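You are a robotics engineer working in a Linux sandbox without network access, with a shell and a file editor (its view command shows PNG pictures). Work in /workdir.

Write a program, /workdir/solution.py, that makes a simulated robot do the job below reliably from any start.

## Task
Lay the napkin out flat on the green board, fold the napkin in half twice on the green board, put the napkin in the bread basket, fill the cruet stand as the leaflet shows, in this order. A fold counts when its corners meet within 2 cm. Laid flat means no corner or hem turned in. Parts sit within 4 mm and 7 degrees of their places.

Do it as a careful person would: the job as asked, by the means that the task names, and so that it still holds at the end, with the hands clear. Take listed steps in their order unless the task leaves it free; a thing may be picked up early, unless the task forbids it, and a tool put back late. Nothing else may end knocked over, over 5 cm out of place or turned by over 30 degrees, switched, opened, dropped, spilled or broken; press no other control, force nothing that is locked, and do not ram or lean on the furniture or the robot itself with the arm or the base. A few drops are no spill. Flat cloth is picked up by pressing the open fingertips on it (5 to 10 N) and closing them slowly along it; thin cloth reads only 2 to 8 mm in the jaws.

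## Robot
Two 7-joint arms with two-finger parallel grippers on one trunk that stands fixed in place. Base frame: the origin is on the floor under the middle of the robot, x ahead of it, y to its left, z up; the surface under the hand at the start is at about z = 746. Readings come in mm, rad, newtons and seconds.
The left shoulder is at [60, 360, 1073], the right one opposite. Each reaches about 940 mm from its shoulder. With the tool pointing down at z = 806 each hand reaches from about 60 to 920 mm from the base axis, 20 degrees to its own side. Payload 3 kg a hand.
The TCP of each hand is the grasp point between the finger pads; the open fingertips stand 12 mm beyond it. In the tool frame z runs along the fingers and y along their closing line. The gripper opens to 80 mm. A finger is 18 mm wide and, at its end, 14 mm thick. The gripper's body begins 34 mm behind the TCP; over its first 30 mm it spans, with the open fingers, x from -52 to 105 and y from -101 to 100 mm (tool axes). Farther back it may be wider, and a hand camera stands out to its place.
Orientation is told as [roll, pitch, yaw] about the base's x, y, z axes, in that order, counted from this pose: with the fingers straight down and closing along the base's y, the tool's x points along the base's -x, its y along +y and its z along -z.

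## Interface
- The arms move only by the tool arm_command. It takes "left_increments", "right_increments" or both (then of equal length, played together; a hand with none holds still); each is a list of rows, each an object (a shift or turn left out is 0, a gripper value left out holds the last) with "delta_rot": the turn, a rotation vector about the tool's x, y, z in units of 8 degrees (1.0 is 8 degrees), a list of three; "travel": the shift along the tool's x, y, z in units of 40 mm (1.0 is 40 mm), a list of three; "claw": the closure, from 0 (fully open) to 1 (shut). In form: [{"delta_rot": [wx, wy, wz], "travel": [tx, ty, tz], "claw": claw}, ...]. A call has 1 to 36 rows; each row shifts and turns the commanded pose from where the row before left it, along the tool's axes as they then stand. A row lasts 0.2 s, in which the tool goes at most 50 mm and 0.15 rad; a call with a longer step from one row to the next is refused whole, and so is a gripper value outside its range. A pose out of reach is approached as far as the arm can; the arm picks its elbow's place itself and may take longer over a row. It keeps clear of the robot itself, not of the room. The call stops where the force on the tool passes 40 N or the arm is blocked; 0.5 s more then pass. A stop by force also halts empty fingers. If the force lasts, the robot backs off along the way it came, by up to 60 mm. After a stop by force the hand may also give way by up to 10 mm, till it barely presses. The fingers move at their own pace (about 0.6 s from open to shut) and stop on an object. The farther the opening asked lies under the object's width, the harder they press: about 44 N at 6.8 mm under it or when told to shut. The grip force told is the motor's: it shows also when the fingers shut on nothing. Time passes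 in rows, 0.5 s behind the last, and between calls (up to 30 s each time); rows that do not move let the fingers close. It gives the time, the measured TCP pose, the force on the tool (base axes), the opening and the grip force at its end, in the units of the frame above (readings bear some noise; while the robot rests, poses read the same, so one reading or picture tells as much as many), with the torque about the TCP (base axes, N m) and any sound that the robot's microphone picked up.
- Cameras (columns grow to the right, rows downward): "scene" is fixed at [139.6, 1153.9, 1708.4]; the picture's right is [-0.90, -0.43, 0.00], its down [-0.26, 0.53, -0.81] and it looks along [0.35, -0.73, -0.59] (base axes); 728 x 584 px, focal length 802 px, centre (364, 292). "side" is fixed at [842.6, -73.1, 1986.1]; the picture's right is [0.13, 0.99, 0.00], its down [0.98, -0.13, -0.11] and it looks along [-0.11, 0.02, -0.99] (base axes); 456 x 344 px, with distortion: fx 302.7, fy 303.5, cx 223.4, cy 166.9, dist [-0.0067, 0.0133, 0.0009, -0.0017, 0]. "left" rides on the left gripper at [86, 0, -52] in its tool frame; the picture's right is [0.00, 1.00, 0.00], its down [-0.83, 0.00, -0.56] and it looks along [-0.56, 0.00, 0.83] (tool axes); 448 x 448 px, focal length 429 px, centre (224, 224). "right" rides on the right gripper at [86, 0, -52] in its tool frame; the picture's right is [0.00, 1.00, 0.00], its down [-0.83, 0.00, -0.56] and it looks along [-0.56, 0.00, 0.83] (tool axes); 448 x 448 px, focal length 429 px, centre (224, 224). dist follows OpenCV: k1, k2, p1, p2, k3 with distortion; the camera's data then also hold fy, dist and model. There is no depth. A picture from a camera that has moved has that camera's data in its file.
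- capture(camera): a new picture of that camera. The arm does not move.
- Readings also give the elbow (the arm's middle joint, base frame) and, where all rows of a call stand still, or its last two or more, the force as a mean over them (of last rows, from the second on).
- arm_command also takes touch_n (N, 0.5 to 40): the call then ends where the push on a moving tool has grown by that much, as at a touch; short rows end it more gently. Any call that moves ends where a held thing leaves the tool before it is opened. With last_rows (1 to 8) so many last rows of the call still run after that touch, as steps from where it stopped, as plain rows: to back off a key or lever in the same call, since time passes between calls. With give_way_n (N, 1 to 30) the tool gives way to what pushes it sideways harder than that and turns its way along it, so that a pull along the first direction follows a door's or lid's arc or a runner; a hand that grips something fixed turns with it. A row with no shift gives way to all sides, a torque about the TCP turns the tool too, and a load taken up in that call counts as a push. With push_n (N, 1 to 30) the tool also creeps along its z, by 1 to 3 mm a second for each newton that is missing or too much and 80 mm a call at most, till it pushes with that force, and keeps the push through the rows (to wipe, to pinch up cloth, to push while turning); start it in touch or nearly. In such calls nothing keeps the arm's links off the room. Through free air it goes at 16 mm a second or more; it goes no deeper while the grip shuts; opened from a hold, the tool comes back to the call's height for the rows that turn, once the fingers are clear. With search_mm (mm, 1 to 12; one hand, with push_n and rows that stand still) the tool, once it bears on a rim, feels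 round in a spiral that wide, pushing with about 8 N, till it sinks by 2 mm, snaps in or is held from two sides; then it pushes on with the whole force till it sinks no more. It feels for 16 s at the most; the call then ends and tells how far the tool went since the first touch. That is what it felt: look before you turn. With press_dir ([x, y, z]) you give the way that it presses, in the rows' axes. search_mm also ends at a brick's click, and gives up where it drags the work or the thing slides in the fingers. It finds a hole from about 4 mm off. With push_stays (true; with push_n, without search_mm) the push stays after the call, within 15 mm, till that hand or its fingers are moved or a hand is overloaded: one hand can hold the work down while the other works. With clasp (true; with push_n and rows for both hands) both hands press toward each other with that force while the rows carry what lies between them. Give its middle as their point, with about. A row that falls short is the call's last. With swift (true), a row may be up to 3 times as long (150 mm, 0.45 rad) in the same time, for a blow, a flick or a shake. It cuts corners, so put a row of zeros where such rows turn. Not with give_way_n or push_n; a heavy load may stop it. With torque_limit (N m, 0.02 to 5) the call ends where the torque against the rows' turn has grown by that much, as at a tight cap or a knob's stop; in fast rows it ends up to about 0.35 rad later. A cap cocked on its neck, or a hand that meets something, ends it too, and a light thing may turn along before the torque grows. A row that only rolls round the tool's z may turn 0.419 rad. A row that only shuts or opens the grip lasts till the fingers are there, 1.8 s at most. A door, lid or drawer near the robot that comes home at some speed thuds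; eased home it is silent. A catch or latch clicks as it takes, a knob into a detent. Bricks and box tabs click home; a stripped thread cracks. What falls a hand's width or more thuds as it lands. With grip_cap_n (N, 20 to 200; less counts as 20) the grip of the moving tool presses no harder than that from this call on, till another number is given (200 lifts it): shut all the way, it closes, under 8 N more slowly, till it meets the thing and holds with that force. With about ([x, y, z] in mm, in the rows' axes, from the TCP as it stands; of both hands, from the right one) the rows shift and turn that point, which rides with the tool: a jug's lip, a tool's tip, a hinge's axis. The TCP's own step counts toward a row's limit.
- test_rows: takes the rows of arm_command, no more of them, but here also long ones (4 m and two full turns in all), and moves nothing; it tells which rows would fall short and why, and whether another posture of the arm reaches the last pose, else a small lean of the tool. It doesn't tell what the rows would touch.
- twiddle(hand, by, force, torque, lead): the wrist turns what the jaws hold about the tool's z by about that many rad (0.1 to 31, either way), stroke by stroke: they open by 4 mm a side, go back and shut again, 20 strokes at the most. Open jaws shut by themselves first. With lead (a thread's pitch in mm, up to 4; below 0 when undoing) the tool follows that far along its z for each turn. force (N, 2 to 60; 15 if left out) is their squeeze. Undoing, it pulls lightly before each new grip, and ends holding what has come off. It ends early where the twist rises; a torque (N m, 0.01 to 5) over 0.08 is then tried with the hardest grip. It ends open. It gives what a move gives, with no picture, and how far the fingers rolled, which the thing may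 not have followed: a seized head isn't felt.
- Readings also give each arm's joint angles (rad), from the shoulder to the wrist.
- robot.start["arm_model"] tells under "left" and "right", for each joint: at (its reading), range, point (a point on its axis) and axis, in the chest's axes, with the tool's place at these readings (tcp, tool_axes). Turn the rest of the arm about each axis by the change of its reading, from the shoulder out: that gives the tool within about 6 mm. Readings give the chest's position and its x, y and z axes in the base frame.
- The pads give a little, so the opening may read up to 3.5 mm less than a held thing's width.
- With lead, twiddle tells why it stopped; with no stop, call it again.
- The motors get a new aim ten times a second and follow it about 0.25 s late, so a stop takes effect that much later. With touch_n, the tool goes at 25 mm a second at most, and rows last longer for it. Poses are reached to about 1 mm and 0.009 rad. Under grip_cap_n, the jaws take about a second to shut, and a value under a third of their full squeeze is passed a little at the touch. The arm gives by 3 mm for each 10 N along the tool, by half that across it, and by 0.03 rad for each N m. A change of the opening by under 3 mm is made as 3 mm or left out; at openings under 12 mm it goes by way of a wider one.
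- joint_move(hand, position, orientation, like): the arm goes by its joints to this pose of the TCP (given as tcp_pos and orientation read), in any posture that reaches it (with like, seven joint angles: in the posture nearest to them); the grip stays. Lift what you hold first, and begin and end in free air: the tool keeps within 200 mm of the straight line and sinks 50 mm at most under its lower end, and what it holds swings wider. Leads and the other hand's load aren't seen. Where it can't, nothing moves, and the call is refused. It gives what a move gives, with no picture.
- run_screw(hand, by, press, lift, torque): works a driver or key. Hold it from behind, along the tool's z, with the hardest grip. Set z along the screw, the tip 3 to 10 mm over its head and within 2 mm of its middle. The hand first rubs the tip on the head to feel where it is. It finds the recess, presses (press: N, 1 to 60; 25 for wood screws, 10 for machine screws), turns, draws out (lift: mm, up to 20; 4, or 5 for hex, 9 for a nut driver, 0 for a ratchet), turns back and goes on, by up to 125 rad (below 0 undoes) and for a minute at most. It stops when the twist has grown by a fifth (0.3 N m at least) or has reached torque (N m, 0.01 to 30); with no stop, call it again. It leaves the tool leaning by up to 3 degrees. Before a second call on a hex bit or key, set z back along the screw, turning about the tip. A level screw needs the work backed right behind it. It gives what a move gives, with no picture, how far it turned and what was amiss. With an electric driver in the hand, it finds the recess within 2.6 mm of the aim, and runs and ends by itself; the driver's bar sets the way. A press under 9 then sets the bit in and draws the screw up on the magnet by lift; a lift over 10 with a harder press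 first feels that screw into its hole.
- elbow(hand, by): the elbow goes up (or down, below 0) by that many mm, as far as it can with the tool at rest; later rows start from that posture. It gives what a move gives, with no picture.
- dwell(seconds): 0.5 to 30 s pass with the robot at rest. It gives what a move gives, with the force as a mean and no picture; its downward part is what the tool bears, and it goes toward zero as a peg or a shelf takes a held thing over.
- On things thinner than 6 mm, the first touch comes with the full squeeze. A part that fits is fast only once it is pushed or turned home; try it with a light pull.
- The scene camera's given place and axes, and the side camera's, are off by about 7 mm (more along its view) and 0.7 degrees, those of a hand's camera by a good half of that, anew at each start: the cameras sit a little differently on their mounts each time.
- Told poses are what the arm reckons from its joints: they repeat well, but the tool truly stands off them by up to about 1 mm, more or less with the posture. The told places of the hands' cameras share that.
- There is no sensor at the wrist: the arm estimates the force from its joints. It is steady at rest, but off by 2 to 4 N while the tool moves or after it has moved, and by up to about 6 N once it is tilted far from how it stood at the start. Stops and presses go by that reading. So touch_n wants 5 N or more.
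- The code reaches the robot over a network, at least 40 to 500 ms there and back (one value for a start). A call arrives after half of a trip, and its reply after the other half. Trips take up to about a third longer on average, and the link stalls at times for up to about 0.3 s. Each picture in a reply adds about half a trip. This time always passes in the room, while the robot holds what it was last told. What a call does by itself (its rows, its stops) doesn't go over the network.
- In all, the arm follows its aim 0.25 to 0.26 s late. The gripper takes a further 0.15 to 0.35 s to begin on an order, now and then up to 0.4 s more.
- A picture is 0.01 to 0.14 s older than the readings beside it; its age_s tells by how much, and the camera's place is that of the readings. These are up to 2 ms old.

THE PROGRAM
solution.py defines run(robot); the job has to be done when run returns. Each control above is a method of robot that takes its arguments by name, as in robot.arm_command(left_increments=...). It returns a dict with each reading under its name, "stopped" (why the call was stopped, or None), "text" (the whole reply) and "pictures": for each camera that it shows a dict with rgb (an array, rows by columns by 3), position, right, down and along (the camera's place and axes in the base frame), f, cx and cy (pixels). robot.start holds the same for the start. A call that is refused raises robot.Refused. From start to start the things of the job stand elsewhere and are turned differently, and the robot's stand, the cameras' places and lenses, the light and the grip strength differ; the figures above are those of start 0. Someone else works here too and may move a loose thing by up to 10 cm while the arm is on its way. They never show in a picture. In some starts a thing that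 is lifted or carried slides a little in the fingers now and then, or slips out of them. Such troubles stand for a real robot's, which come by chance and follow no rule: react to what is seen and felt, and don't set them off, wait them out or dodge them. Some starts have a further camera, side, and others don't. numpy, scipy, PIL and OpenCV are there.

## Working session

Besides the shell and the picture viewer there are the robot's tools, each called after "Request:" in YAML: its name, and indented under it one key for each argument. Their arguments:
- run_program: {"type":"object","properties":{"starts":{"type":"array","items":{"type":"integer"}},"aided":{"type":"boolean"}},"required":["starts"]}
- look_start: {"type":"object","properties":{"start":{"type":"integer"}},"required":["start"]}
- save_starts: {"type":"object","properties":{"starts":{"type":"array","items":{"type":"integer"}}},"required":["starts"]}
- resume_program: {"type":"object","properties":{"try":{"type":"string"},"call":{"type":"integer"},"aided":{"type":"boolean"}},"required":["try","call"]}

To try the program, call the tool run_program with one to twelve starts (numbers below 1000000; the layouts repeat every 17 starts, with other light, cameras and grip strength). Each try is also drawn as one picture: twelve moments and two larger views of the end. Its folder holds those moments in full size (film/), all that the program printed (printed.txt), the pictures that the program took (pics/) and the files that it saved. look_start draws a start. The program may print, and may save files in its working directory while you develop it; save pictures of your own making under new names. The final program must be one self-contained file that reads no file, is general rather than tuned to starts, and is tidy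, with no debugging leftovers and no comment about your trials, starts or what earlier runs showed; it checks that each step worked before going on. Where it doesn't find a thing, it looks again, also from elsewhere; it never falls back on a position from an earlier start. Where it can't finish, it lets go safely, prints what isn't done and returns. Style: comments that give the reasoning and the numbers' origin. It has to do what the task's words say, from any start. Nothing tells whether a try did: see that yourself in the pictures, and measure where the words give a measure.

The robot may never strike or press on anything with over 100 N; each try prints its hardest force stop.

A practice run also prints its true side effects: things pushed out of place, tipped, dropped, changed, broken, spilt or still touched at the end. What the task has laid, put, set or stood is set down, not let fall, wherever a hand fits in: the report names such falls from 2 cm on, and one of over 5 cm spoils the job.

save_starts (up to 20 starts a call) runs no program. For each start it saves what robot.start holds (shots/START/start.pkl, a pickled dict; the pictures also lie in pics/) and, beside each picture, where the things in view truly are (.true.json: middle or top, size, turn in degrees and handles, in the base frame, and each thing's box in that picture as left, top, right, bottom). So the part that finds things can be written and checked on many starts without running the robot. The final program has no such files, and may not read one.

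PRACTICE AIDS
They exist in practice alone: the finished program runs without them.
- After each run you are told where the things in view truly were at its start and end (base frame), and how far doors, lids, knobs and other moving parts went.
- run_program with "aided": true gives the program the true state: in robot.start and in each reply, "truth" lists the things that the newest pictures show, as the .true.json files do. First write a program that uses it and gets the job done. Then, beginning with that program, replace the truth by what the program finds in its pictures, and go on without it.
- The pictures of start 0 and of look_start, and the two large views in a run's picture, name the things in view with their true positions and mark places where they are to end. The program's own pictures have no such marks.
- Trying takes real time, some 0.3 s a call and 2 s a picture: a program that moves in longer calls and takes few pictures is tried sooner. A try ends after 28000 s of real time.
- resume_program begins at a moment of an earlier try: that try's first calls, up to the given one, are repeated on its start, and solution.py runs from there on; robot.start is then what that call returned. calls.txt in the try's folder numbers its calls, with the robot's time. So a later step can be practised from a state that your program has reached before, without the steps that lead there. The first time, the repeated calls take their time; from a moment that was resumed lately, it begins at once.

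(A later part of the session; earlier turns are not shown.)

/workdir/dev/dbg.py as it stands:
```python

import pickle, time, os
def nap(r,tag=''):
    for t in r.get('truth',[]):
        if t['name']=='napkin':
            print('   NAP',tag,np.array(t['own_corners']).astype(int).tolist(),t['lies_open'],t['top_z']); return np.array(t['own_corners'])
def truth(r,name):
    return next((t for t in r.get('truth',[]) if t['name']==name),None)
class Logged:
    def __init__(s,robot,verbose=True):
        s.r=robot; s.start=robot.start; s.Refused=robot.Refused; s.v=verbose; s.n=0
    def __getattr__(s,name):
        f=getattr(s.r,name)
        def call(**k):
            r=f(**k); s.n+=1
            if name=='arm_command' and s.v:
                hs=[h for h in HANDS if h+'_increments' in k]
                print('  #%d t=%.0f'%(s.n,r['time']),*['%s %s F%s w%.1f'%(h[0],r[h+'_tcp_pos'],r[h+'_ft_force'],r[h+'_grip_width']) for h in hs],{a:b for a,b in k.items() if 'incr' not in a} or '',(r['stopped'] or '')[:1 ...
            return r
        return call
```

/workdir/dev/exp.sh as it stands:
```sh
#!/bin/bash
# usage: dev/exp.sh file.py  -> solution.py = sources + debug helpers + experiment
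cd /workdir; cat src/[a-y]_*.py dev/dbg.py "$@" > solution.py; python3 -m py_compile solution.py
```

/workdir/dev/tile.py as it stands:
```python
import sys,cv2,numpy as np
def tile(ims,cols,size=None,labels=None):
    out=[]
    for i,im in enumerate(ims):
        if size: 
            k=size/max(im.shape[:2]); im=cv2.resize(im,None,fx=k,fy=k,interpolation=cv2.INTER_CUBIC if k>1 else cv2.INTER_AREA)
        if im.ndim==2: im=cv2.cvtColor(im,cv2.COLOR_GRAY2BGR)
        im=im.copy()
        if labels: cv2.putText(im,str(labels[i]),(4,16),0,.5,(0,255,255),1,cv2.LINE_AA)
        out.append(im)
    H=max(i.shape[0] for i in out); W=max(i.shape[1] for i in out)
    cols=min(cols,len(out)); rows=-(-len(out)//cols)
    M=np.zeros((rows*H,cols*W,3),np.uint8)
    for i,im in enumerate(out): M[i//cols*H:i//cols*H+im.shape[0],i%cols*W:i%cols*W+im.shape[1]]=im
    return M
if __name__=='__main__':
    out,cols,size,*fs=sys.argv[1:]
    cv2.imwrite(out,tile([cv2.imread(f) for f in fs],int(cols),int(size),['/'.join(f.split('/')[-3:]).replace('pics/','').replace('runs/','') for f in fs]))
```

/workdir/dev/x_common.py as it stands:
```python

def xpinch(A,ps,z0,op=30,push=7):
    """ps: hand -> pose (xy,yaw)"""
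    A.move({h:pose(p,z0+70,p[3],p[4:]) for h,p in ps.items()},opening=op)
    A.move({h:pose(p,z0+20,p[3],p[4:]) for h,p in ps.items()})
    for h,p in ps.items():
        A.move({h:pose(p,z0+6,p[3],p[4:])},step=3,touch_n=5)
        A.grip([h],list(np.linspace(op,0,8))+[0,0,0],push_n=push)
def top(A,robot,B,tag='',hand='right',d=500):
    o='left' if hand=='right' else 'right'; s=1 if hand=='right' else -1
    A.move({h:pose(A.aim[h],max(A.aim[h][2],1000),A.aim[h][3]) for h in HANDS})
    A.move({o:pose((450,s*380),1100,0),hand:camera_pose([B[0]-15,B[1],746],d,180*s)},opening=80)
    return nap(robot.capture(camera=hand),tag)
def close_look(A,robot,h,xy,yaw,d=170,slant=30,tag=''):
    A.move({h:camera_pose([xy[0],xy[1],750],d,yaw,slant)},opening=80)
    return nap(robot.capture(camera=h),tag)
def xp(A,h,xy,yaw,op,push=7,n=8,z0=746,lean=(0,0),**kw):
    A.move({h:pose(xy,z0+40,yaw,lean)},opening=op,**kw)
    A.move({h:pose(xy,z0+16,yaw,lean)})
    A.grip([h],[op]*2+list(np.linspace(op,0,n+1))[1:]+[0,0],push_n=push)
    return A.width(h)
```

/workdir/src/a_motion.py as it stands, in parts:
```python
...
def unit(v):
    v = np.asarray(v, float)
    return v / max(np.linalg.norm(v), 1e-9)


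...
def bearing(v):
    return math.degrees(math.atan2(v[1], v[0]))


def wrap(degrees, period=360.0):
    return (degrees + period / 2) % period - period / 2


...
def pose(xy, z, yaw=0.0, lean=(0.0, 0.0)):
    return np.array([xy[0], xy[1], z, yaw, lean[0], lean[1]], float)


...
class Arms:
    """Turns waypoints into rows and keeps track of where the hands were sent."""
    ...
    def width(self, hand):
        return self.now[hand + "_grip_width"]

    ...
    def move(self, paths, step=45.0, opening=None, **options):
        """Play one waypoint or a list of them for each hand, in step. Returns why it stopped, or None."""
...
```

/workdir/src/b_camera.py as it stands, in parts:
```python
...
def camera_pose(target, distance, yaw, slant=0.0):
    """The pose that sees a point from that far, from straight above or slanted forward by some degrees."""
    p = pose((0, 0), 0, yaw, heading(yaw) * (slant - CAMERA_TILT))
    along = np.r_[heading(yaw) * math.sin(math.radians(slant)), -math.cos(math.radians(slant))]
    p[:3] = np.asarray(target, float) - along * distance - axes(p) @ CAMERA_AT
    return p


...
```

View /workdir/view/a.png

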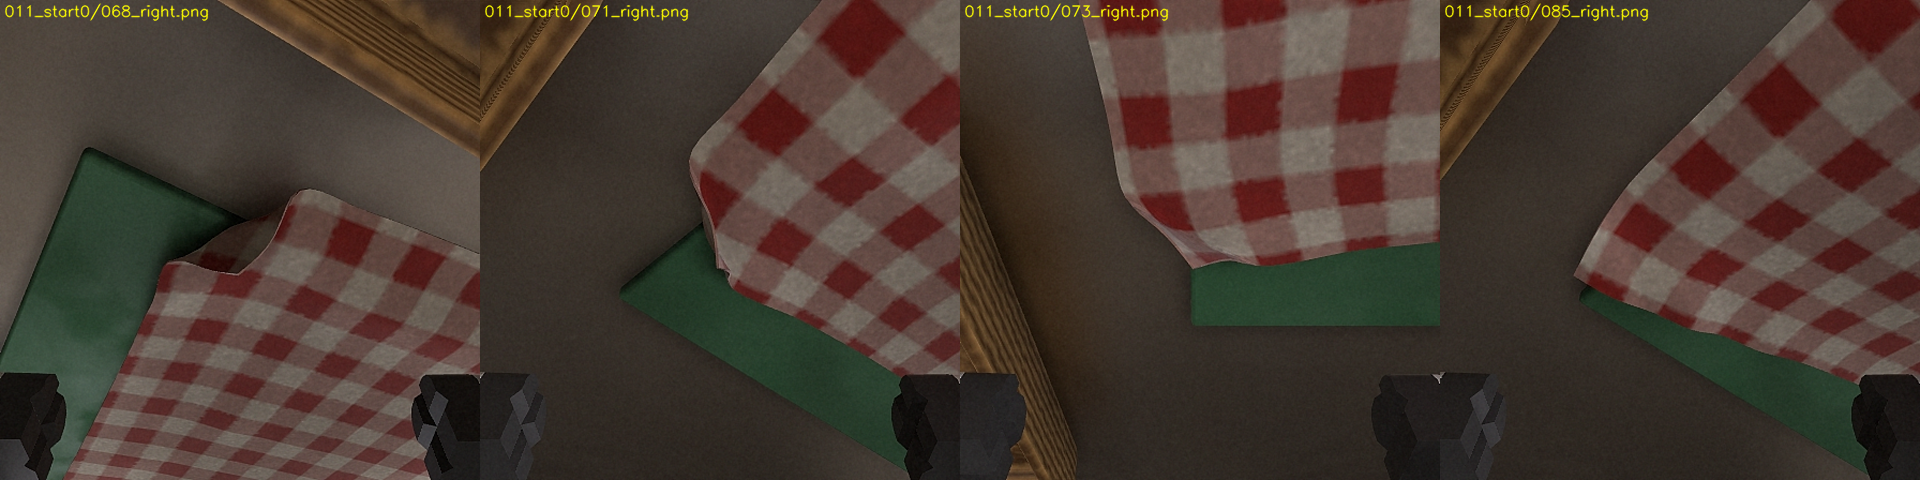

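```bash
cd /workdir; cat > dev/x7.py <<'E'
def run(robot):
    robot=Logged(robot,0); A=Arms(robot)
    K=nap(robot.start); N=truth(robot.start,'napkin'); B=np.array(truth(robot.start,'green board')['top'][:2])
    c=np.array(N['centre'][:2])
    A.move({'right':camera_pose([c[0]-20,c[1],741],400,0,10),'left':camera_pose([B[0]-40,B[1]+30,746],480,0,20)})
    robot.capture(camera='right')
    d=unit(c-K[3,:2]); yaw=wrap(bearing(d)+90,180)
    w=xp(A,'right',K[3,:2]+d*16,yaw,30,z0=740,grip_cap_n=20)
    print('pinch',w)
    if w<.5: return
    A.move({'right':pose(A.aim['right'],900,yaw)},step=25)
    for k,yaw in enumerate((0,60,120,180,180,90)):
        A.move({'left':pose((450,380),1150,0),'right':[pose((B[0]-100,B[1]-250),1200,yaw,(10,10))]},step=40)
        A.move({'right':pose((B[0]-80,B[1]+20),1220,yaw,(15,20))},step=35)
        path=[pose((B[0]-80,B[1]-10),1120,yaw,(10,15)),pose((B[0]-80,B[1]-180),900,yaw),pose((B[0]-80,B[1]-350),820,yaw)]
        if k>=4: path=[pose((B[0]+0,B[1]-10),1120,yaw,(10,15)),pose((B[0]+90,B[1]-160),900,yaw),pose((B[0]+60,B[1]-280),850,yaw),pose((B[0]-150,B[1]-340),820,yaw),pose((B[0]-280,B[1]-280),820,yaw)]
        A.move({'right':path},step=35)
        A.move({'left':camera_pose([B[0]-70,B[1]-30,746],420,-60,25)})
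        nap(robot.capture(camera='left'),'%d t=%.0f w=%.1f'%(k,A.now['time'],A.width('right')))
E
dev/exp.sh dev/x_common.py dev/x7.py
```

```text
(no output)
```

Request:
run_program:
  starts: [1,2,3,4]
  aided: true

```text
start 1: the program ran to its end; ended at 101 s after 36 calls; force stops 0; side effects: napkin is still touched; picture: runs/012_start1/film.png
truly, at the start (base frame, mm): napkin middle [517.0, -332.0, 754.0], its own corners [[572.0, -309.0, 740.0], [622.0, -347.0, 741.0], [497.0, -435.0, 741.0], [394.0, -251.0, 741.0]], 38% lying open; green board top [595.0, -10.0, 746.0], turned 90.0 degrees; bread basket top [823.0, -386.0, 745.0], turned -80.0 degrees; cruet stand middle [721.0, 329.0, 796.0], turned -103.0 degrees; oil cruet middle [627.0, 480.0, 810.0], turned 80.0 degrees; chilli oil bottle middle [576.0, 228.0, 789.0], turned 62.0 degrees; vinegar cruet middle [504.0, 257.0, 810.0], turned 108.0 degrees; salt shaker middle [414.0, 334.0, 773.0], turned -135.0 degrees; toothpick holder middle [581.0, 392.0, 771.0], turned 175.0 degrees; pepper shaker middle [517.0, 369.0, 773.0], turned 29.0 degrees; cruet stand leaflet middle [940.0, 272.0, 873.0], turned -89.0 degrees
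truly, at the end (base frame, mm): napkin middle [464.0, -212.0, 756.0], its own corners [[603.0, -312.0, 741.0], [476.0, -74.0, 747.0], [560.0, -300.0, 741.0], [315.0, -293.0, 803.0]], 47% lying open; green board top [595.0, -10.0, 746.0], turned 90.0 degrees; bread basket top [823.0, -386.0, 745.0], turned -80.0 degrees; cruet stand middle [721.0, 329.0, 796.0], turned -103.0 degrees; oil cruet middle [627.0, 480.0, 810.0], turned 80.0 degrees; chilli oil bottle middle [576.0, 228.0, 789.0], turned 62.0 degrees; vinegar cruet middle [504.0, 257.0, 810.0], turned 108.0 degrees; salt shaker middle [414.0, 334.0, 773.0], turned -135.0 degrees; toothpick holder middle [581.0, 392.0, 771.0], turned 175.0 degrees; pepper shaker middle [517.0, 369.0, 773.0], turned 29.0 degrees
   NAP  [[572, -309, 740], [622, -347, 741], [497, -435, 741], [394, -251, 741]] 0.38 789.0
pinch 1.6
   NAP 0 t=25 w=1.6 [[577, -137, 747], [494, -86, 749], [486, -278, 741], [502, -349, 795]] 0.5 819.0
   NAP 1 t=39 w=1.6 [[548, -125, 747], [508, -92, 747], [504, -261, 741], [502, -360, 802]] 0.38 818.0
   NAP 2 t=53 w=1.6 [[574, -97, 748], [477, -81, 749], [548, -133, 747], [509, -372, 802]] 0.44 817.0
   NAP 3 t=67 w=1.6 [[567, -59, 748], [505, -84, 747], [584, -111, 747], [526, -368, 793]] 0.36 816.0
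   NAP 4 t=84 w=1.6 [[604, -204, 748], [591, -83, 748], [609, -265, 743], [327, -300, 795]] 0.34 819.0
   NAP 5 t=100 w=1.6 [[603, -312, 741], [476, -74, 747], [560, -300, 741], [315, -293, 803]] 0.46 815.0

start 2: the program ran to its end; ended at 103 s after 36 calls; force stops 0; side effects: napkin is still touched; picture: runs/012_start2/film.png
truly, at the start (base frame, mm): napkin middle [582.0, -439.0, 754.0], its own corners [[635.0, -415.0, 741.0], [669.0, -494.0, 741.0], [516.0, -598.0, 741.0], [518.0, -307.0, 743.0]], 41% lying open; green board top [645.0, -60.0, 746.0], turned 90.0 degrees; bread basket top [864.0, -440.0, 745.0], turned -100.0 degrees; cruet stand middle [769.0, 334.0, 796.0], turned -94.0 degrees; oil cruet middle [607.0, 317.0, 810.0], turned 13.0 degrees; chilli oil bottle middle [558.0, 374.0, 789.0], turned -102.0 degrees; vinegar cruet middle [568.0, 180.0, 810.0], turned -47.0 degrees; salt shaker middle [675.0, 189.0, 773.0], turned -64.0 degrees; toothpick holder middle [649.0, 467.0, 771.0], turned 41.0 degrees; pepper shaker middle [465.0, 176.0, 773.0], turned -46.0 degrees; cruet stand leaflet middle [973.0, 258.0, 873.0], turned -90.0 degrees; bread basket middle [864.0, -440.0, 760.0], turned -100.0 degrees
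truly, at the end (base frame, mm): napkin middle [539.0, -316.0, 754.0], its own corners [[626.0, -243.0, 753.0], [617.0, -266.0, 746.0], [603.0, -290.0, 751.0], [359.0, -356.0, 791.0]], 38% lying open; green board top [645.0, -60.0, 746.0], turned 90.0 degrees; bread basket top [864.0, -440.0, 745.0], turned -100.0 degrees; cruet stand middle [769.0, 334.0, 796.0], turned -94.0 degrees; oil cruet middle [607.0, 317.0, 810.0], turned 13.0 degrees; chilli oil bottle middle [558.0, 374.0, 789.0], turned -102.0 degrees; vinegar cruet middle [568.0, 180.0, 810.0], turned -47.0 degrees; salt shaker middle [675.0, 189.0, 773.0], turned -64.0 degrees; toothpick holder middle [649.0, 467.0, 771.0], turned 41.0 degrees; pepper shaker middle [465.0, 176.0, 773.0], turned -46.0 degrees
   NAP  [[635, -415, 741], [669, -494, 741], [516, -598, 741], [518, -307, 743]] 0.41 791.0
pinch 1.5
   NAP 0 t=29 w=1.5 [[638, -119, 751], [560, -193, 747], [556, -122, 760], [551, -394, 802]] 0.3 818.0
   NAP 1 t=42 w=1.5 [[436, -160, 747], [616, -180, 750], [528, -224, 753], [548, -416, 795]] 0.45 817.0
   NAP 2 t=55 w=1.5 [[488, -137, 747], [663, -160, 750], [544, -208, 747], [563, -433, 800]] 0.45 819.0
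   NAP 3 t=71 w=1.5 [[514, -239, 747], [615, -23, 750], [595, -169, 747], [584, -422, 798]] 0.43 819.0
   NAP 4 t=87 w=1.5 [[556, -305, 741], [633, -209, 747], [533, -283, 741], [385, -352, 797]] 0.37 819.0
   NAP 5 t=103 w=1.5 [[626, -243, 753], [617, -266, 746], [603, -290, 751], [358, -356, 792]] 0.38 816.0

start 3: the program ran to its end; ended at 90 s after 36 calls; force stops 0; side effects: napkin is still touched; picture: runs/012_start3/film.png
truly, at the start (base frame, mm): napkin middle [575.0, -262.0, 759.0], its own corners [[617.0, -230.0, 740.0], [671.0, -297.0, 741.0], [623.0, -358.0, 741.0], [524.0, -200.0, 744.0]], 24% lying open; green board top [645.0, 90.0, 746.0], turned 90.0 degrees; bread basket top [871.0, -301.0, 745.0], turned -78.0 degrees; cruet stand middle [768.0, 439.0, 796.0], turned -4.0 degrees; oil cruet middle [602.0, 547.0, 810.0], turned 98.0 degrees; chilli oil bottle middle [603.0, 362.0, 789.0], turned 160.0 degrees; vinegar cruet middle [742.0, 582.0, 810.0], turned 174.0 degrees; salt shaker middle [548.0, 446.0, 773.0], turned 114.0 degrees; toothpick holder middle [535.0, 340.0, 771.0], turned -51.0 degrees; pepper shaker middle [664.0, 321.0, 773.0], turned -176.0 degrees; bread basket middle [871.0, -301.0, 760.0], turned -78.0 degrees
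truly, at the end (base frame, mm): napkin middle [492.0, -181.0, 760.0], its own corners [[417.0, -154.0, 741.0], [664.0, -235.0, 754.0], [628.0, -135.0, 743.0], [429.0, -178.0, 741.0]], 31% lying open; green board top [645.0, 90.0, 746.0], turned 90.0 degrees; bread basket top [871.0, -301.0, 745.0], turned -78.0 degrees; cruet stand middle [768.0, 439.0, 796.0], turned -4.0 degrees; oil cruet middle [602.0, 547.0, 810.0], turned 98.0 degrees; chilli oil bottle middle [603.0, 362.0, 789.0], turned 160.0 degrees; vinegar cruet middle [742.0, 582.0, 810.0], turned 174.0 degrees; salt shaker middle [548.0, 446.0, 773.0], turned 114.0 degrees; toothpick holder middle [535.0, 340.0, 771.0], turned -51.0 degrees; pepper shaker middle [664.0, 321.0, 773.0], turned -176.0 degrees
   NAP  [[617, -230, 740], [671, -297, 741], [623, -358, 741], [524, -200, 744]] 0.24 805.0
pinch 1.9
   NAP 0 t=24 w=1.9 [[640, -185, 742], [621, 15, 747], [525, -29, 747], [541, -141, 766]] 0.47 820.0
   NAP 1 t=37 w=1.9 [[516, -138, 762], [718, -6, 747], [551, 1, 748], [457, -238, 741]] 0.43 820.0
   NAP 2 t=48 w=1.9 [[468, -189, 741], [688, 12, 749], [585, -47, 748], [510, -204, 741]] 0.32 820.0
   NAP 3 t=60 w=1.9 [[587, -290, 741], [501, 15, 747], [577, -16, 748], [575, -164, 741]] 0.32 821.0
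   NAP 4 t=74 w=1.9 [[352, -176, 698], [599, -31, 747], [596, -113, 751], [450, -199, 741]] 0.28 820.0
   NAP 5 t=89 w=1.9 [[417, -154, 741], [664, -235, 754], [628, -135, 743], [429, -178, 741]] 0.31 820.0

start 4: the program ran to its end; ended at 14 s after 5 calls; force stops 0; side effects: napkin is still touched; picture: runs/012_start4/film.png
truly, at the start (base frame, mm): napkin middle [497.0, -403.0, 755.0], its own corners [[542.0, -359.0, 741.0], [591.0, -427.0, 747.0], [527.0, -516.0, 741.0], [419.0, -317.0, 741.0]], 31% lying open; green board top [545.0, -60.0, 746.0], turned 90.0 degrees; bread basket top [844.0, -408.0, 745.0], turned -91.0 degrees; cruet stand middle [630.0, 273.0, 796.0], turned -90.0 degrees; oil cruet middle [438.0, 336.0, 810.0], turned 83.0 degrees; chilli oil bottle middle [513.0, 283.0, 789.0], turned -121.0 degrees; vinegar cruet middle [620.0, 450.0, 810.0], turned -86.0 degrees; salt shaker middle [517.0, 190.0, 773.0], turned -171.0 degrees; toothpick holder middle [549.0, 450.0, 771.0], turned -160.0 degrees; pepper shaker middle [424.0, 243.0, 773.0], turned 43.0 degrees; cruet stand leaflet middle [865.0, 140.0, 873.0], turned -87.0 degrees; bread basket middle [844.0, -408.0, 760.0], turned -91.0 degrees
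truly, at the end (base frame, mm): napkin middle [494.0, -400.0, 754.0], its own corners [[543.0, -359.0, 741.0], [591.0, -427.0, 747.0], [527.0, -516.0, 741.0], [413.0, -313.0, 741.0]], 33% lying open; bread basket top [844.0, -408.0, 745.0], turned -91.0 degrees; cruet stand middle [630.0, 273.0, 796.0], turned -90.0 degrees; oil cruet middle [438.0, 336.0, 810.0], turned 83.0 degrees; chilli oil bottle middle [513.0, 283.0, 789.0], turned -121.0 degrees; vinegar cruet middle [620.0, 450.0, 810.0], turned -86.0 degrees; salt shaker middle [517.0, 190.0, 773.0], turned -171.0 degrees; toothpick holder middle [549.0, 450.0, 771.0], turned -160.0 degrees; pepper shaker middle [424.0, 243.0, 773.0], turned 43.0 degrees; bread basket middle [844.0, -408.0, 760.0], turned -91.0 degrees
   NAP  [[542, -359, 741], [591, -427, 747], [527, -516, 741], [419, -317, 741]] 0.31 794.0
pinch 0.0
```

```bash
cd /workdir; python3 dev/tile.py view/a.png 7 285 $(for r in 012 013 014 015; do ls runs/$r*/pics/*.png | grep -v /000_; done)
```

```text
ls: cannot access 'runs/013*/pics/*.png': No such file or directory
ls: cannot access 'runs/014*/pics/*.png': No such file or directory
ls: cannot access 'runs/015*/pics/*.png': No such file or directory
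```

View /workdir/view/a.png

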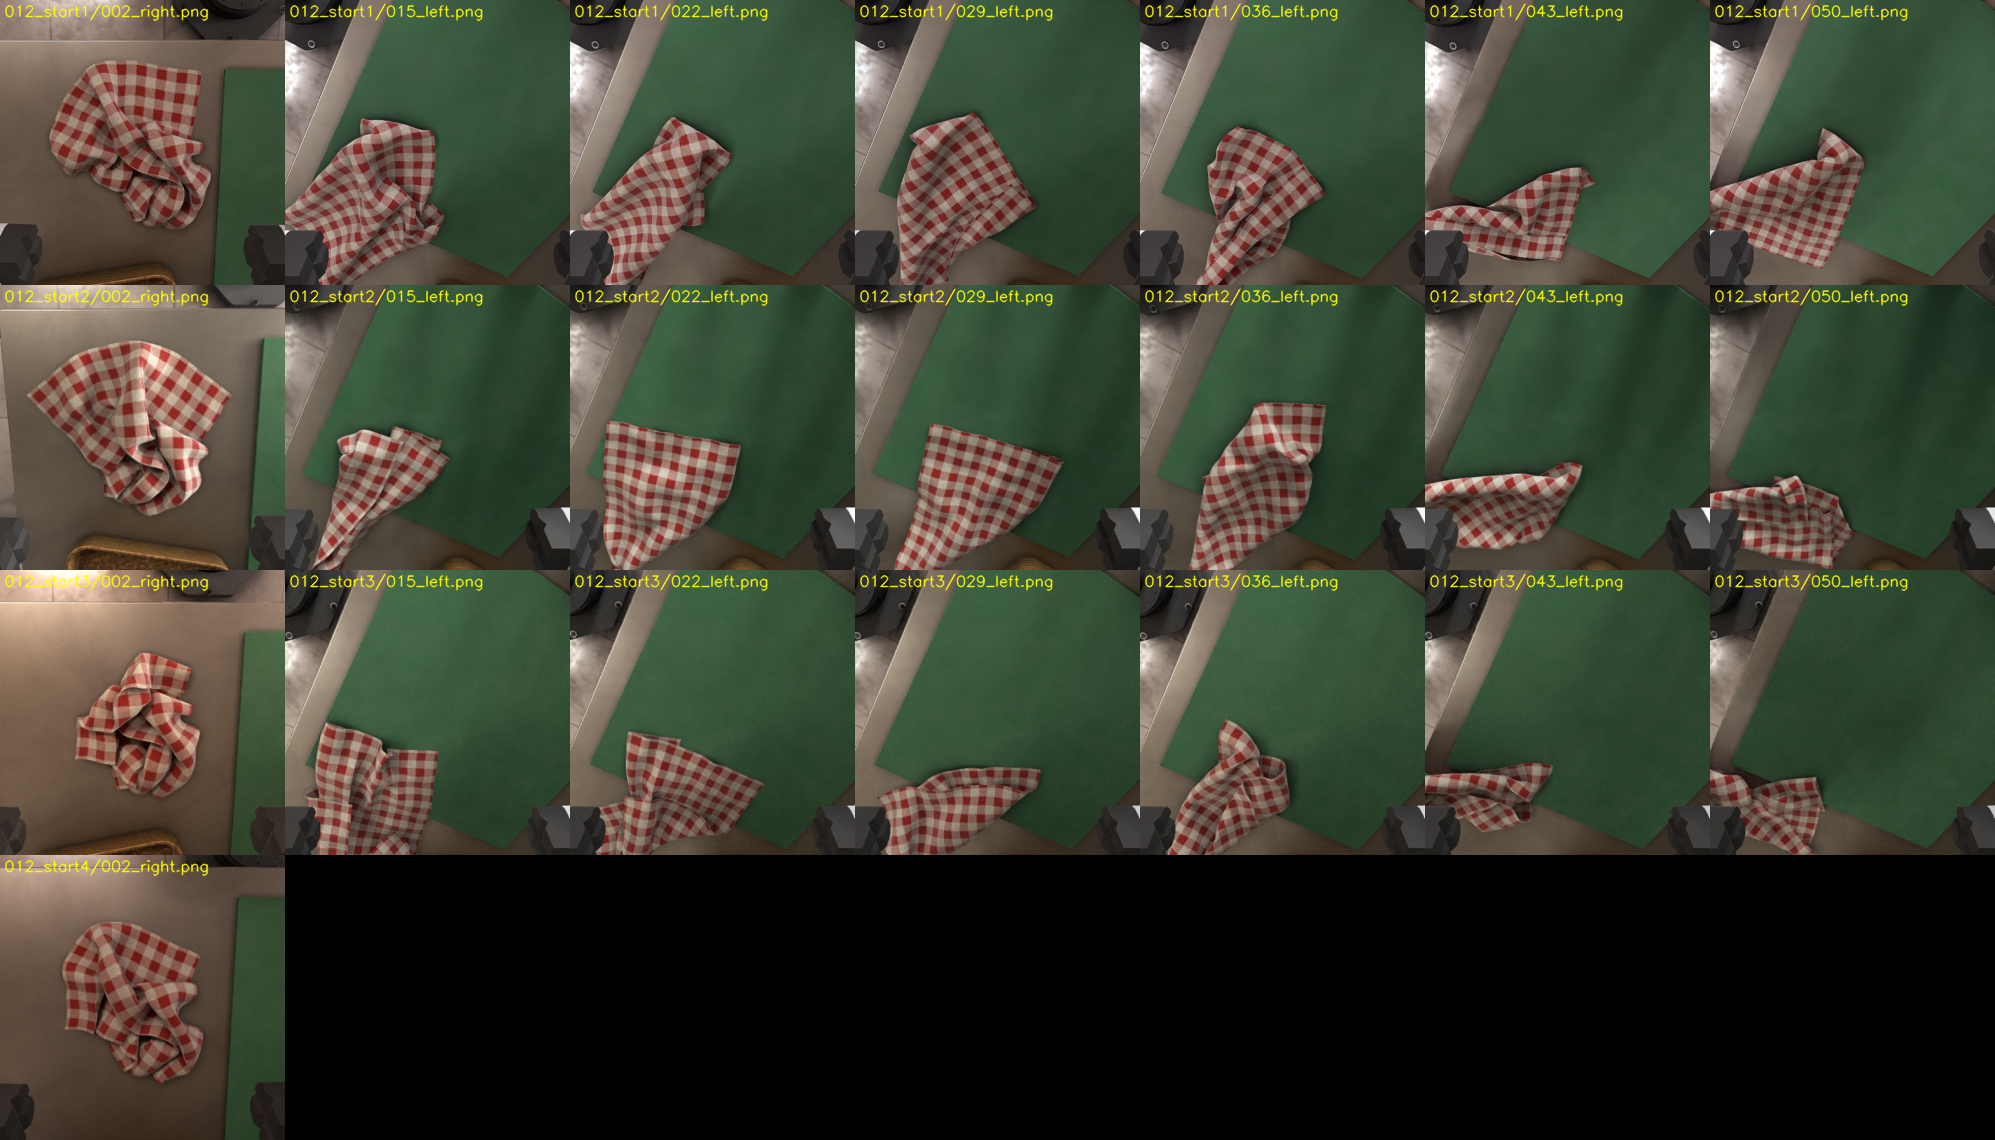

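```bash
cd /workdir; ls; ls src dev runs; cat src/a_motion.py src/b_camera.py src/c_body.py
```

```text
__pycache__
dev
pics
runs
shots
solution.py
src
start0
view
dev:
base.py
dbg.py
exp.sh
last.sh
lib0.py
mont.py
mont2.py
summ.py
t1.py
tile.py
x1.py
x2.py
x3.py
x4.py
x5.py
x6.py
x7.py
x_common.py

runs:
002_start0
003_start0
004_start0
005_start0
006_start0
007_start0
008_start0
009_start0
010_start0
011_start0
012_start1
012_start2
012_start3
012_start4

src:
a_motion.py
b_camera.py
c_body.py
import itertools
import math

import cv2
import numpy as np
from scipy import ndimage, optimize
from scipy.spatial.transform import Rotation

HANDS = ("left", "right")


class GiveUp(Exception):
    """A step cannot be finished."""


def unit(v):
    v = np.asarray(v, float)
    return v / max(np.linalg.norm(v), 1e-9)


def heading(degrees):
    return np.array([math.cos(math.radians(degrees)), math.sin(math.radians(degrees))])


def bearing(v):
    return math.degrees(math.atan2(v[1], v[0]))


def wrap(degrees, period=360.0):
    return (degrees + period / 2) % period - period / 2


def norm(v):
    return float(np.linalg.norm(v))


# ----------------------------------------------------------------------------- poses
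# A pose is (x, y, z, yaw, lean_x, lean_y) in mm and degrees. The tool is turned by yaw
# about the vertical and then tipped so that its fingers point along the lean vector.
# Yaw is never wrapped, so a straight blend of two poses stays inside the wrist's range.

TOOL_DOWN = np.diag([-1.0, 1.0, -1.0])


def pose(xy, z, yaw=0.0, lean=(0.0, 0.0)):
    return np.array([xy[0], xy[1], z, yaw, lean[0], lean[1]], float)


def raised(p, dz):
    return p + [0, 0, dz, 0, 0, 0]


def axes(p):
    """The tool's axes as columns, for one pose or for an array of poses."""
    p = np.asarray(p, float)
    zero = np.zeros_like(p[..., 0])
    tip = Rotation.from_rotvec(np.stack([p[..., 5], -p[..., 4], zero], -1), degrees=True)
    turn = Rotation.from_rotvec(np.stack([zero, zero, p[..., 3]], -1), degrees=True)
    return (tip * turn).as_matrix() @ TOOL_DOWN


def pose_from(position, tool_axes, near_yaw):
    z = tool_axes[:, 2]
    lean = unit(z[:2]) * math.degrees(math.atan2(norm(z[:2]), -z[2]))
    turn = axes(pose((0, 0), 0, 0, lean)).T @ tool_axes
    yaw = -math.degrees(math.atan2(turn[1, 0], turn[0, 0]))
    return pose(position, position[2], near_yaw + wrap(yaw - near_yaw), lean)


class Arms:
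    """Turns waypoints into rows and keeps track of where the hands were sent."""

    def __init__(self, robot):
        self.robot = robot
        self.now = robot.start
        self.aim = {}
        for hand in HANDS:
            shoulder, *_, wrist = self.now[hand + "_joint angles"]
            self.aim[hand] = pose((0, 0), 0, math.degrees(wrist - shoulder) * (1 if hand == "left" else -1))
            self.aim[hand] = self.at(hand)

    def tool_axes(self, hand):
        return Rotation.from_euler("xyz", self.now[hand + "_orientation"]).as_matrix() @ TOOL_DOWN

    def at(self, hand):
        return pose_from(self.now[hand + "_tcp_pos"], self.tool_axes(hand), self.aim[hand][3])

    def width(self, hand):
        return self.now[hand + "_grip_width"]

    def force(self, hand):
        return np.array(self.now[hand + "_ft_force"], float)

    def send(self, rows, **options):
        self.now = self.robot.arm_command(**{h + "_increments": r for h, r in rows.items()}, **options)
        return self.now["stopped"]

    def resync(self, hand):
        """After a stop the commanded pose is unknown: the arm gives 0.3 mm per N along the tool."""
        self.aim[hand] = raised(self.at(hand), -0.3 * max(self.force(hand)[2], 0.0))

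    def move(self, paths, step=45.0, opening=None, **options):
        """Play one waypoint or a list of them for each hand, in step. Returns why it stopped, or None."""
        paths = {h: np.vstack([self.aim[h], p]) for h, p in paths.items()}
        legs = np.array([np.diff(p, axis=0) for p in paths.values()])
        turn = np.abs(legs[..., 3]) + np.linalg.norm(legs[..., 4:], axis=-1)
        # A row may turn 8.6 degrees; slow moves turn more slowly too.
        cost = np.maximum(np.linalg.norm(legs[..., :3], axis=-1) / step, turn / min(8.0, 2 + step / 5)).max(0)
        if np.all(np.abs(legs[..., [0, 1, 2, 4, 5]]) < 1e-6) and step >= 45:
            cost = turn.max(0) / 22
        stations = np.r_[0, np.cumsum(np.maximum(cost, 1e-6))]
        times = np.linspace(0, stations[-1], math.ceil(stations[-1] - 1e-9) + 1)
        tracks, rows = {}, {}
        for hand, path in paths.items():
            track = np.column_stack([np.interp(times, stations, column) for column in path.T])
            frames = axes(track)
            back = frames[:-1].transpose(0, 2, 1)
            shifts = np.einsum("nij,nj->ni", back, np.diff(track[:, :3], axis=0)) / 40
            turns = Rotation.from_matrix(back @ frames[1:]).as_rotvec(degrees=True) / 8
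            claw = {} if opening is None else {"claw": 1 - opening / 80}
            tracks[hand] = track
            rows[hand] = [{"travel": s.tolist(), "delta_rot": t.tolist(), **claw} for s, t in zip(shifts, turns)]
        for first in range(0, len(times) - 1, 36):
            stopped = self.send({h: r[first:first + 36] for h, r in rows.items()}, **options)
            for hand, track in tracks.items():
                self.aim[hand] = track[min(first + 36, len(times) - 1)]
                miss = self.at(hand) - self.aim[hand]
                if norm(miss[:3]) > 12 or norm(miss[3:]) > 4:
                    stopped = stopped or f"the {hand} hand fell short by {norm(miss[:3]):.0f} mm"
            for hand in tracks:
                miss = self.at(hand) - self.aim[hand]
                if stopped or "push_n" in options:
                    self.resync(hand)
                elif norm(self.force(hand)) < 4.5 and (norm(miss[:3]) > 1.6 or norm(miss[3:]) > 0.8):
                    self.aim[hand] = self.at(hand)
            if stopped:
                return stopped
        return None

    def grip(self, hands, openings, **options):
        """Drive the jaws through a list of openings (mm) with the tools at rest."""
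        stopped = self.send({h: [{"claw": 1 - w / 80} for w in openings] for h in hands}, **options)
        if stopped or "push_n" in options:
            for hand in hands:
                self.resync(hand)
        return stopped

    def wait(self, seconds):
        self.now = self.robot.dwell(seconds=seconds)


# ----------------------------------------------------------------------------- cameras

CAMERA_AT = np.array([86.0, 0.0, -52.0])    # on the hand, in tool axes
CAMERA_TILT = 34.3                          # degrees between its view and the fingers


def camera_pose(target, distance, yaw, slant=0.0):
    """The pose that sees a point from that far, from straight above or slanted forward by some degrees."""
    p = pose((0, 0), 0, yaw, heading(yaw) * (slant - CAMERA_TILT))
    along = np.r_[heading(yaw) * math.sin(math.radians(slant)), -math.cos(math.radians(slant))]
    p[:3] = np.asarray(target, float) - along * distance - axes(p) @ CAMERA_AT
    return p


class View:
    """A picture with its pinhole camera."""

    def __init__(self, picture, tool_axes=None):
        self.rgb = np.asarray(picture["rgb"])
        self.focal = picture["f"]
        self.centre = np.array([picture["cx"], picture["cy"]]) - 0.5
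        self.told_position = np.array(picture["position"], float)
        self.told_frame = np.column_stack([picture[k] for k in ("right", "down", "along")])
        self.correct(np.zeros(6))

    def correct(self, mount):
        """Apply the mount's error: a shift (mm) and a turn (degrees), both in the camera's own axes."""
        self.position = self.told_position + self.told_frame @ mount[:3]
        self.frame = self.told_frame @ Rotation.from_rotvec(mount[3:], degrees=True).as_matrix()

    def project(self, points):
        local = (np.asarray(points, float) - self.position) @ self.frame
        return local[..., :2] / np.maximum(local[..., 2:], 1e-3) * self.focal + self.centre

    def rays(self, pixels):
        flat = (np.asarray(pixels, float) - self.centre) / self.focal
        return np.concatenate([flat, np.ones_like(flat[..., :1])], -1) @ self.frame.T

    def on_level(self, pixels, z):
        rays = self.rays(pixels)
        return (self.position + rays * ((z - self.position[2]) / np.minimum(rays[..., 2:], -1e-3)))[..., :2]


# ----------------------------------------------------------------------------- reach and clearance

SHOULDER = {"left": np.array([60.0, 360.0, 1073.0]), "right": np.array([60.0, -360.0, 1073.0])}
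ARM_SPAN = 719.0        # shoulder to wrist centre with the arm straight, from the arm model
WRIST_BACK = 207.0      # the wrist centre lies this far behind the TCP ...
WRIST_ASIDE = 88.0      # ... and this far off the tool's axis, toward the shoulder
# Joint 7 turns from -209 to 119 degrees (mirrored on the right); 15 degrees are kept in hand.
YAW_RANGE = {"left": (-194.0, 104.0), "right": (-104.0, 194.0)}


def wrist_centres(hand, poses):
    z = axes(poses)[..., 2]
    on_axis = poses[..., :3] - WRIST_BACK * z
    home = SHOULDER[hand] - on_axis
    home -= z * (home * z).sum(-1, keepdims=True)
    return on_axis + WRIST_ASIDE * home / np.linalg.norm(home, axis=-1, keepdims=True)


def reach_left(hand, poses):
    """How many mm of reach are to spare at each pose; negative where the wrist cannot turn that far."""
    poses = np.asarray(poses, float)
    arm = wrist_centres(hand, poses) - SHOULDER[hand]
    turn = poses[..., 3] - np.degrees(np.arctan2(arm[..., 1], arm[..., 0]))
    low, high = YAW_RANGE[hand]
    spare = ARM_SPAN - np.linalg.norm(arm, axis=-1)
    return np.where((turn < low) | (turn > high), -100.0, spare)


def box_points(x, y, z, pitch):
    """Points on the faces of a box given by its three ranges."""
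    ticks = [np.linspace(a, b, max(2, math.ceil(abs(b - a) / pitch) + 1)) for a, b in (x, y, z)]
    grid = np.stack(np.meshgrid(*ticks, indexing="ij"), -1)
    inner = np.zeros(grid.shape[:3], bool)
    inner[1:-1, 1:-1, 1:-1] = True
    return grid[~inner]


def finger_points(opening):
    """The pads are 18 x 14 mm; toward the body the fingers bend outward by 12 mm."""
    half = opening / 2
    finger = np.vstack([box_points((-9, 9), (half, half + 14), (-6, 12), 6),
                        box_points((-10, 10), (half + 10, half + 20), (-15, -15), 6),
                        box_points((-11, 11), (half + 12, half + 26), (-34, -24), 8)])
    return np.vstack([finger, finger * [1, -1, 1]])


def body_points():
    """The gripper behind the fingers, as measured in pictures of one hand taken by the other."""
    around = np.array([heading(a) for a in range(0, 360, 20)])
    parts = [box_points((-20, 20), (-102, 102), (-62, -34), 10),
             box_points((-27, 27), (-102, 102), (-122, -76), 16),
             box_points((-52, -25), (-16, 16), (-90, -54), 10),
             box_points((76, 110), (-16, 16), (-93, -58), 11)]
    parts += [box_points((x, x), (-8, 8), (-122 + 0.45 * x, -106 + 0.45 * x), 16) for x in range(30, 80, 10)]
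    parts += [np.column_stack([around * radius, np.full(len(around), z)])
              for radius, z in ((46, -120), (90, -125), (90, -155), (46, -190), (60, -230), (60, -300))]
    return np.vstack(parts)


BODY = body_points()


def hand_points(poses, points):
    poses = np.asarray(poses, float)
    return poses[..., None, :3] + points @ np.swapaxes(axes(poses), -1, -2)


def arm_points(hand, p):
    """A coarse outline of hand, wrist and forearm, as centres and radii of balls."""
    tool = np.array([[0, y, z] for y in (-75, -25, 25, 75) for z in (-55, -95)] +
                    [[0, 0, -5], [93, 0, -75], [-35, 0, -72], [0, 0, -150], [0, 0, -210], [0, 0, -260]], float)
    radii = [33] * 8 + [30, 25, 25, 85, 55, 55] + [85, 70, 70]
    wrist = wrist_centres(hand, p)
    elbow = (wrist + SHOULDER[hand]) / 2 + [0, 0, 180]
    forearm = [wrist + (elbow - wrist) * k for k in (0, 0.3, 0.6)]
    return np.vstack([hand_points(p, tool), forearm]), np.array(radii, float)


def gap_between_arms(left, right):
    (a, ra), (b, rb) = arm_points("left", left), arm_points("right", right)
    return float((np.linalg.norm(a[:, None] - b[None], axis=-1) - ra[:, None] - rb[None]).min())
```

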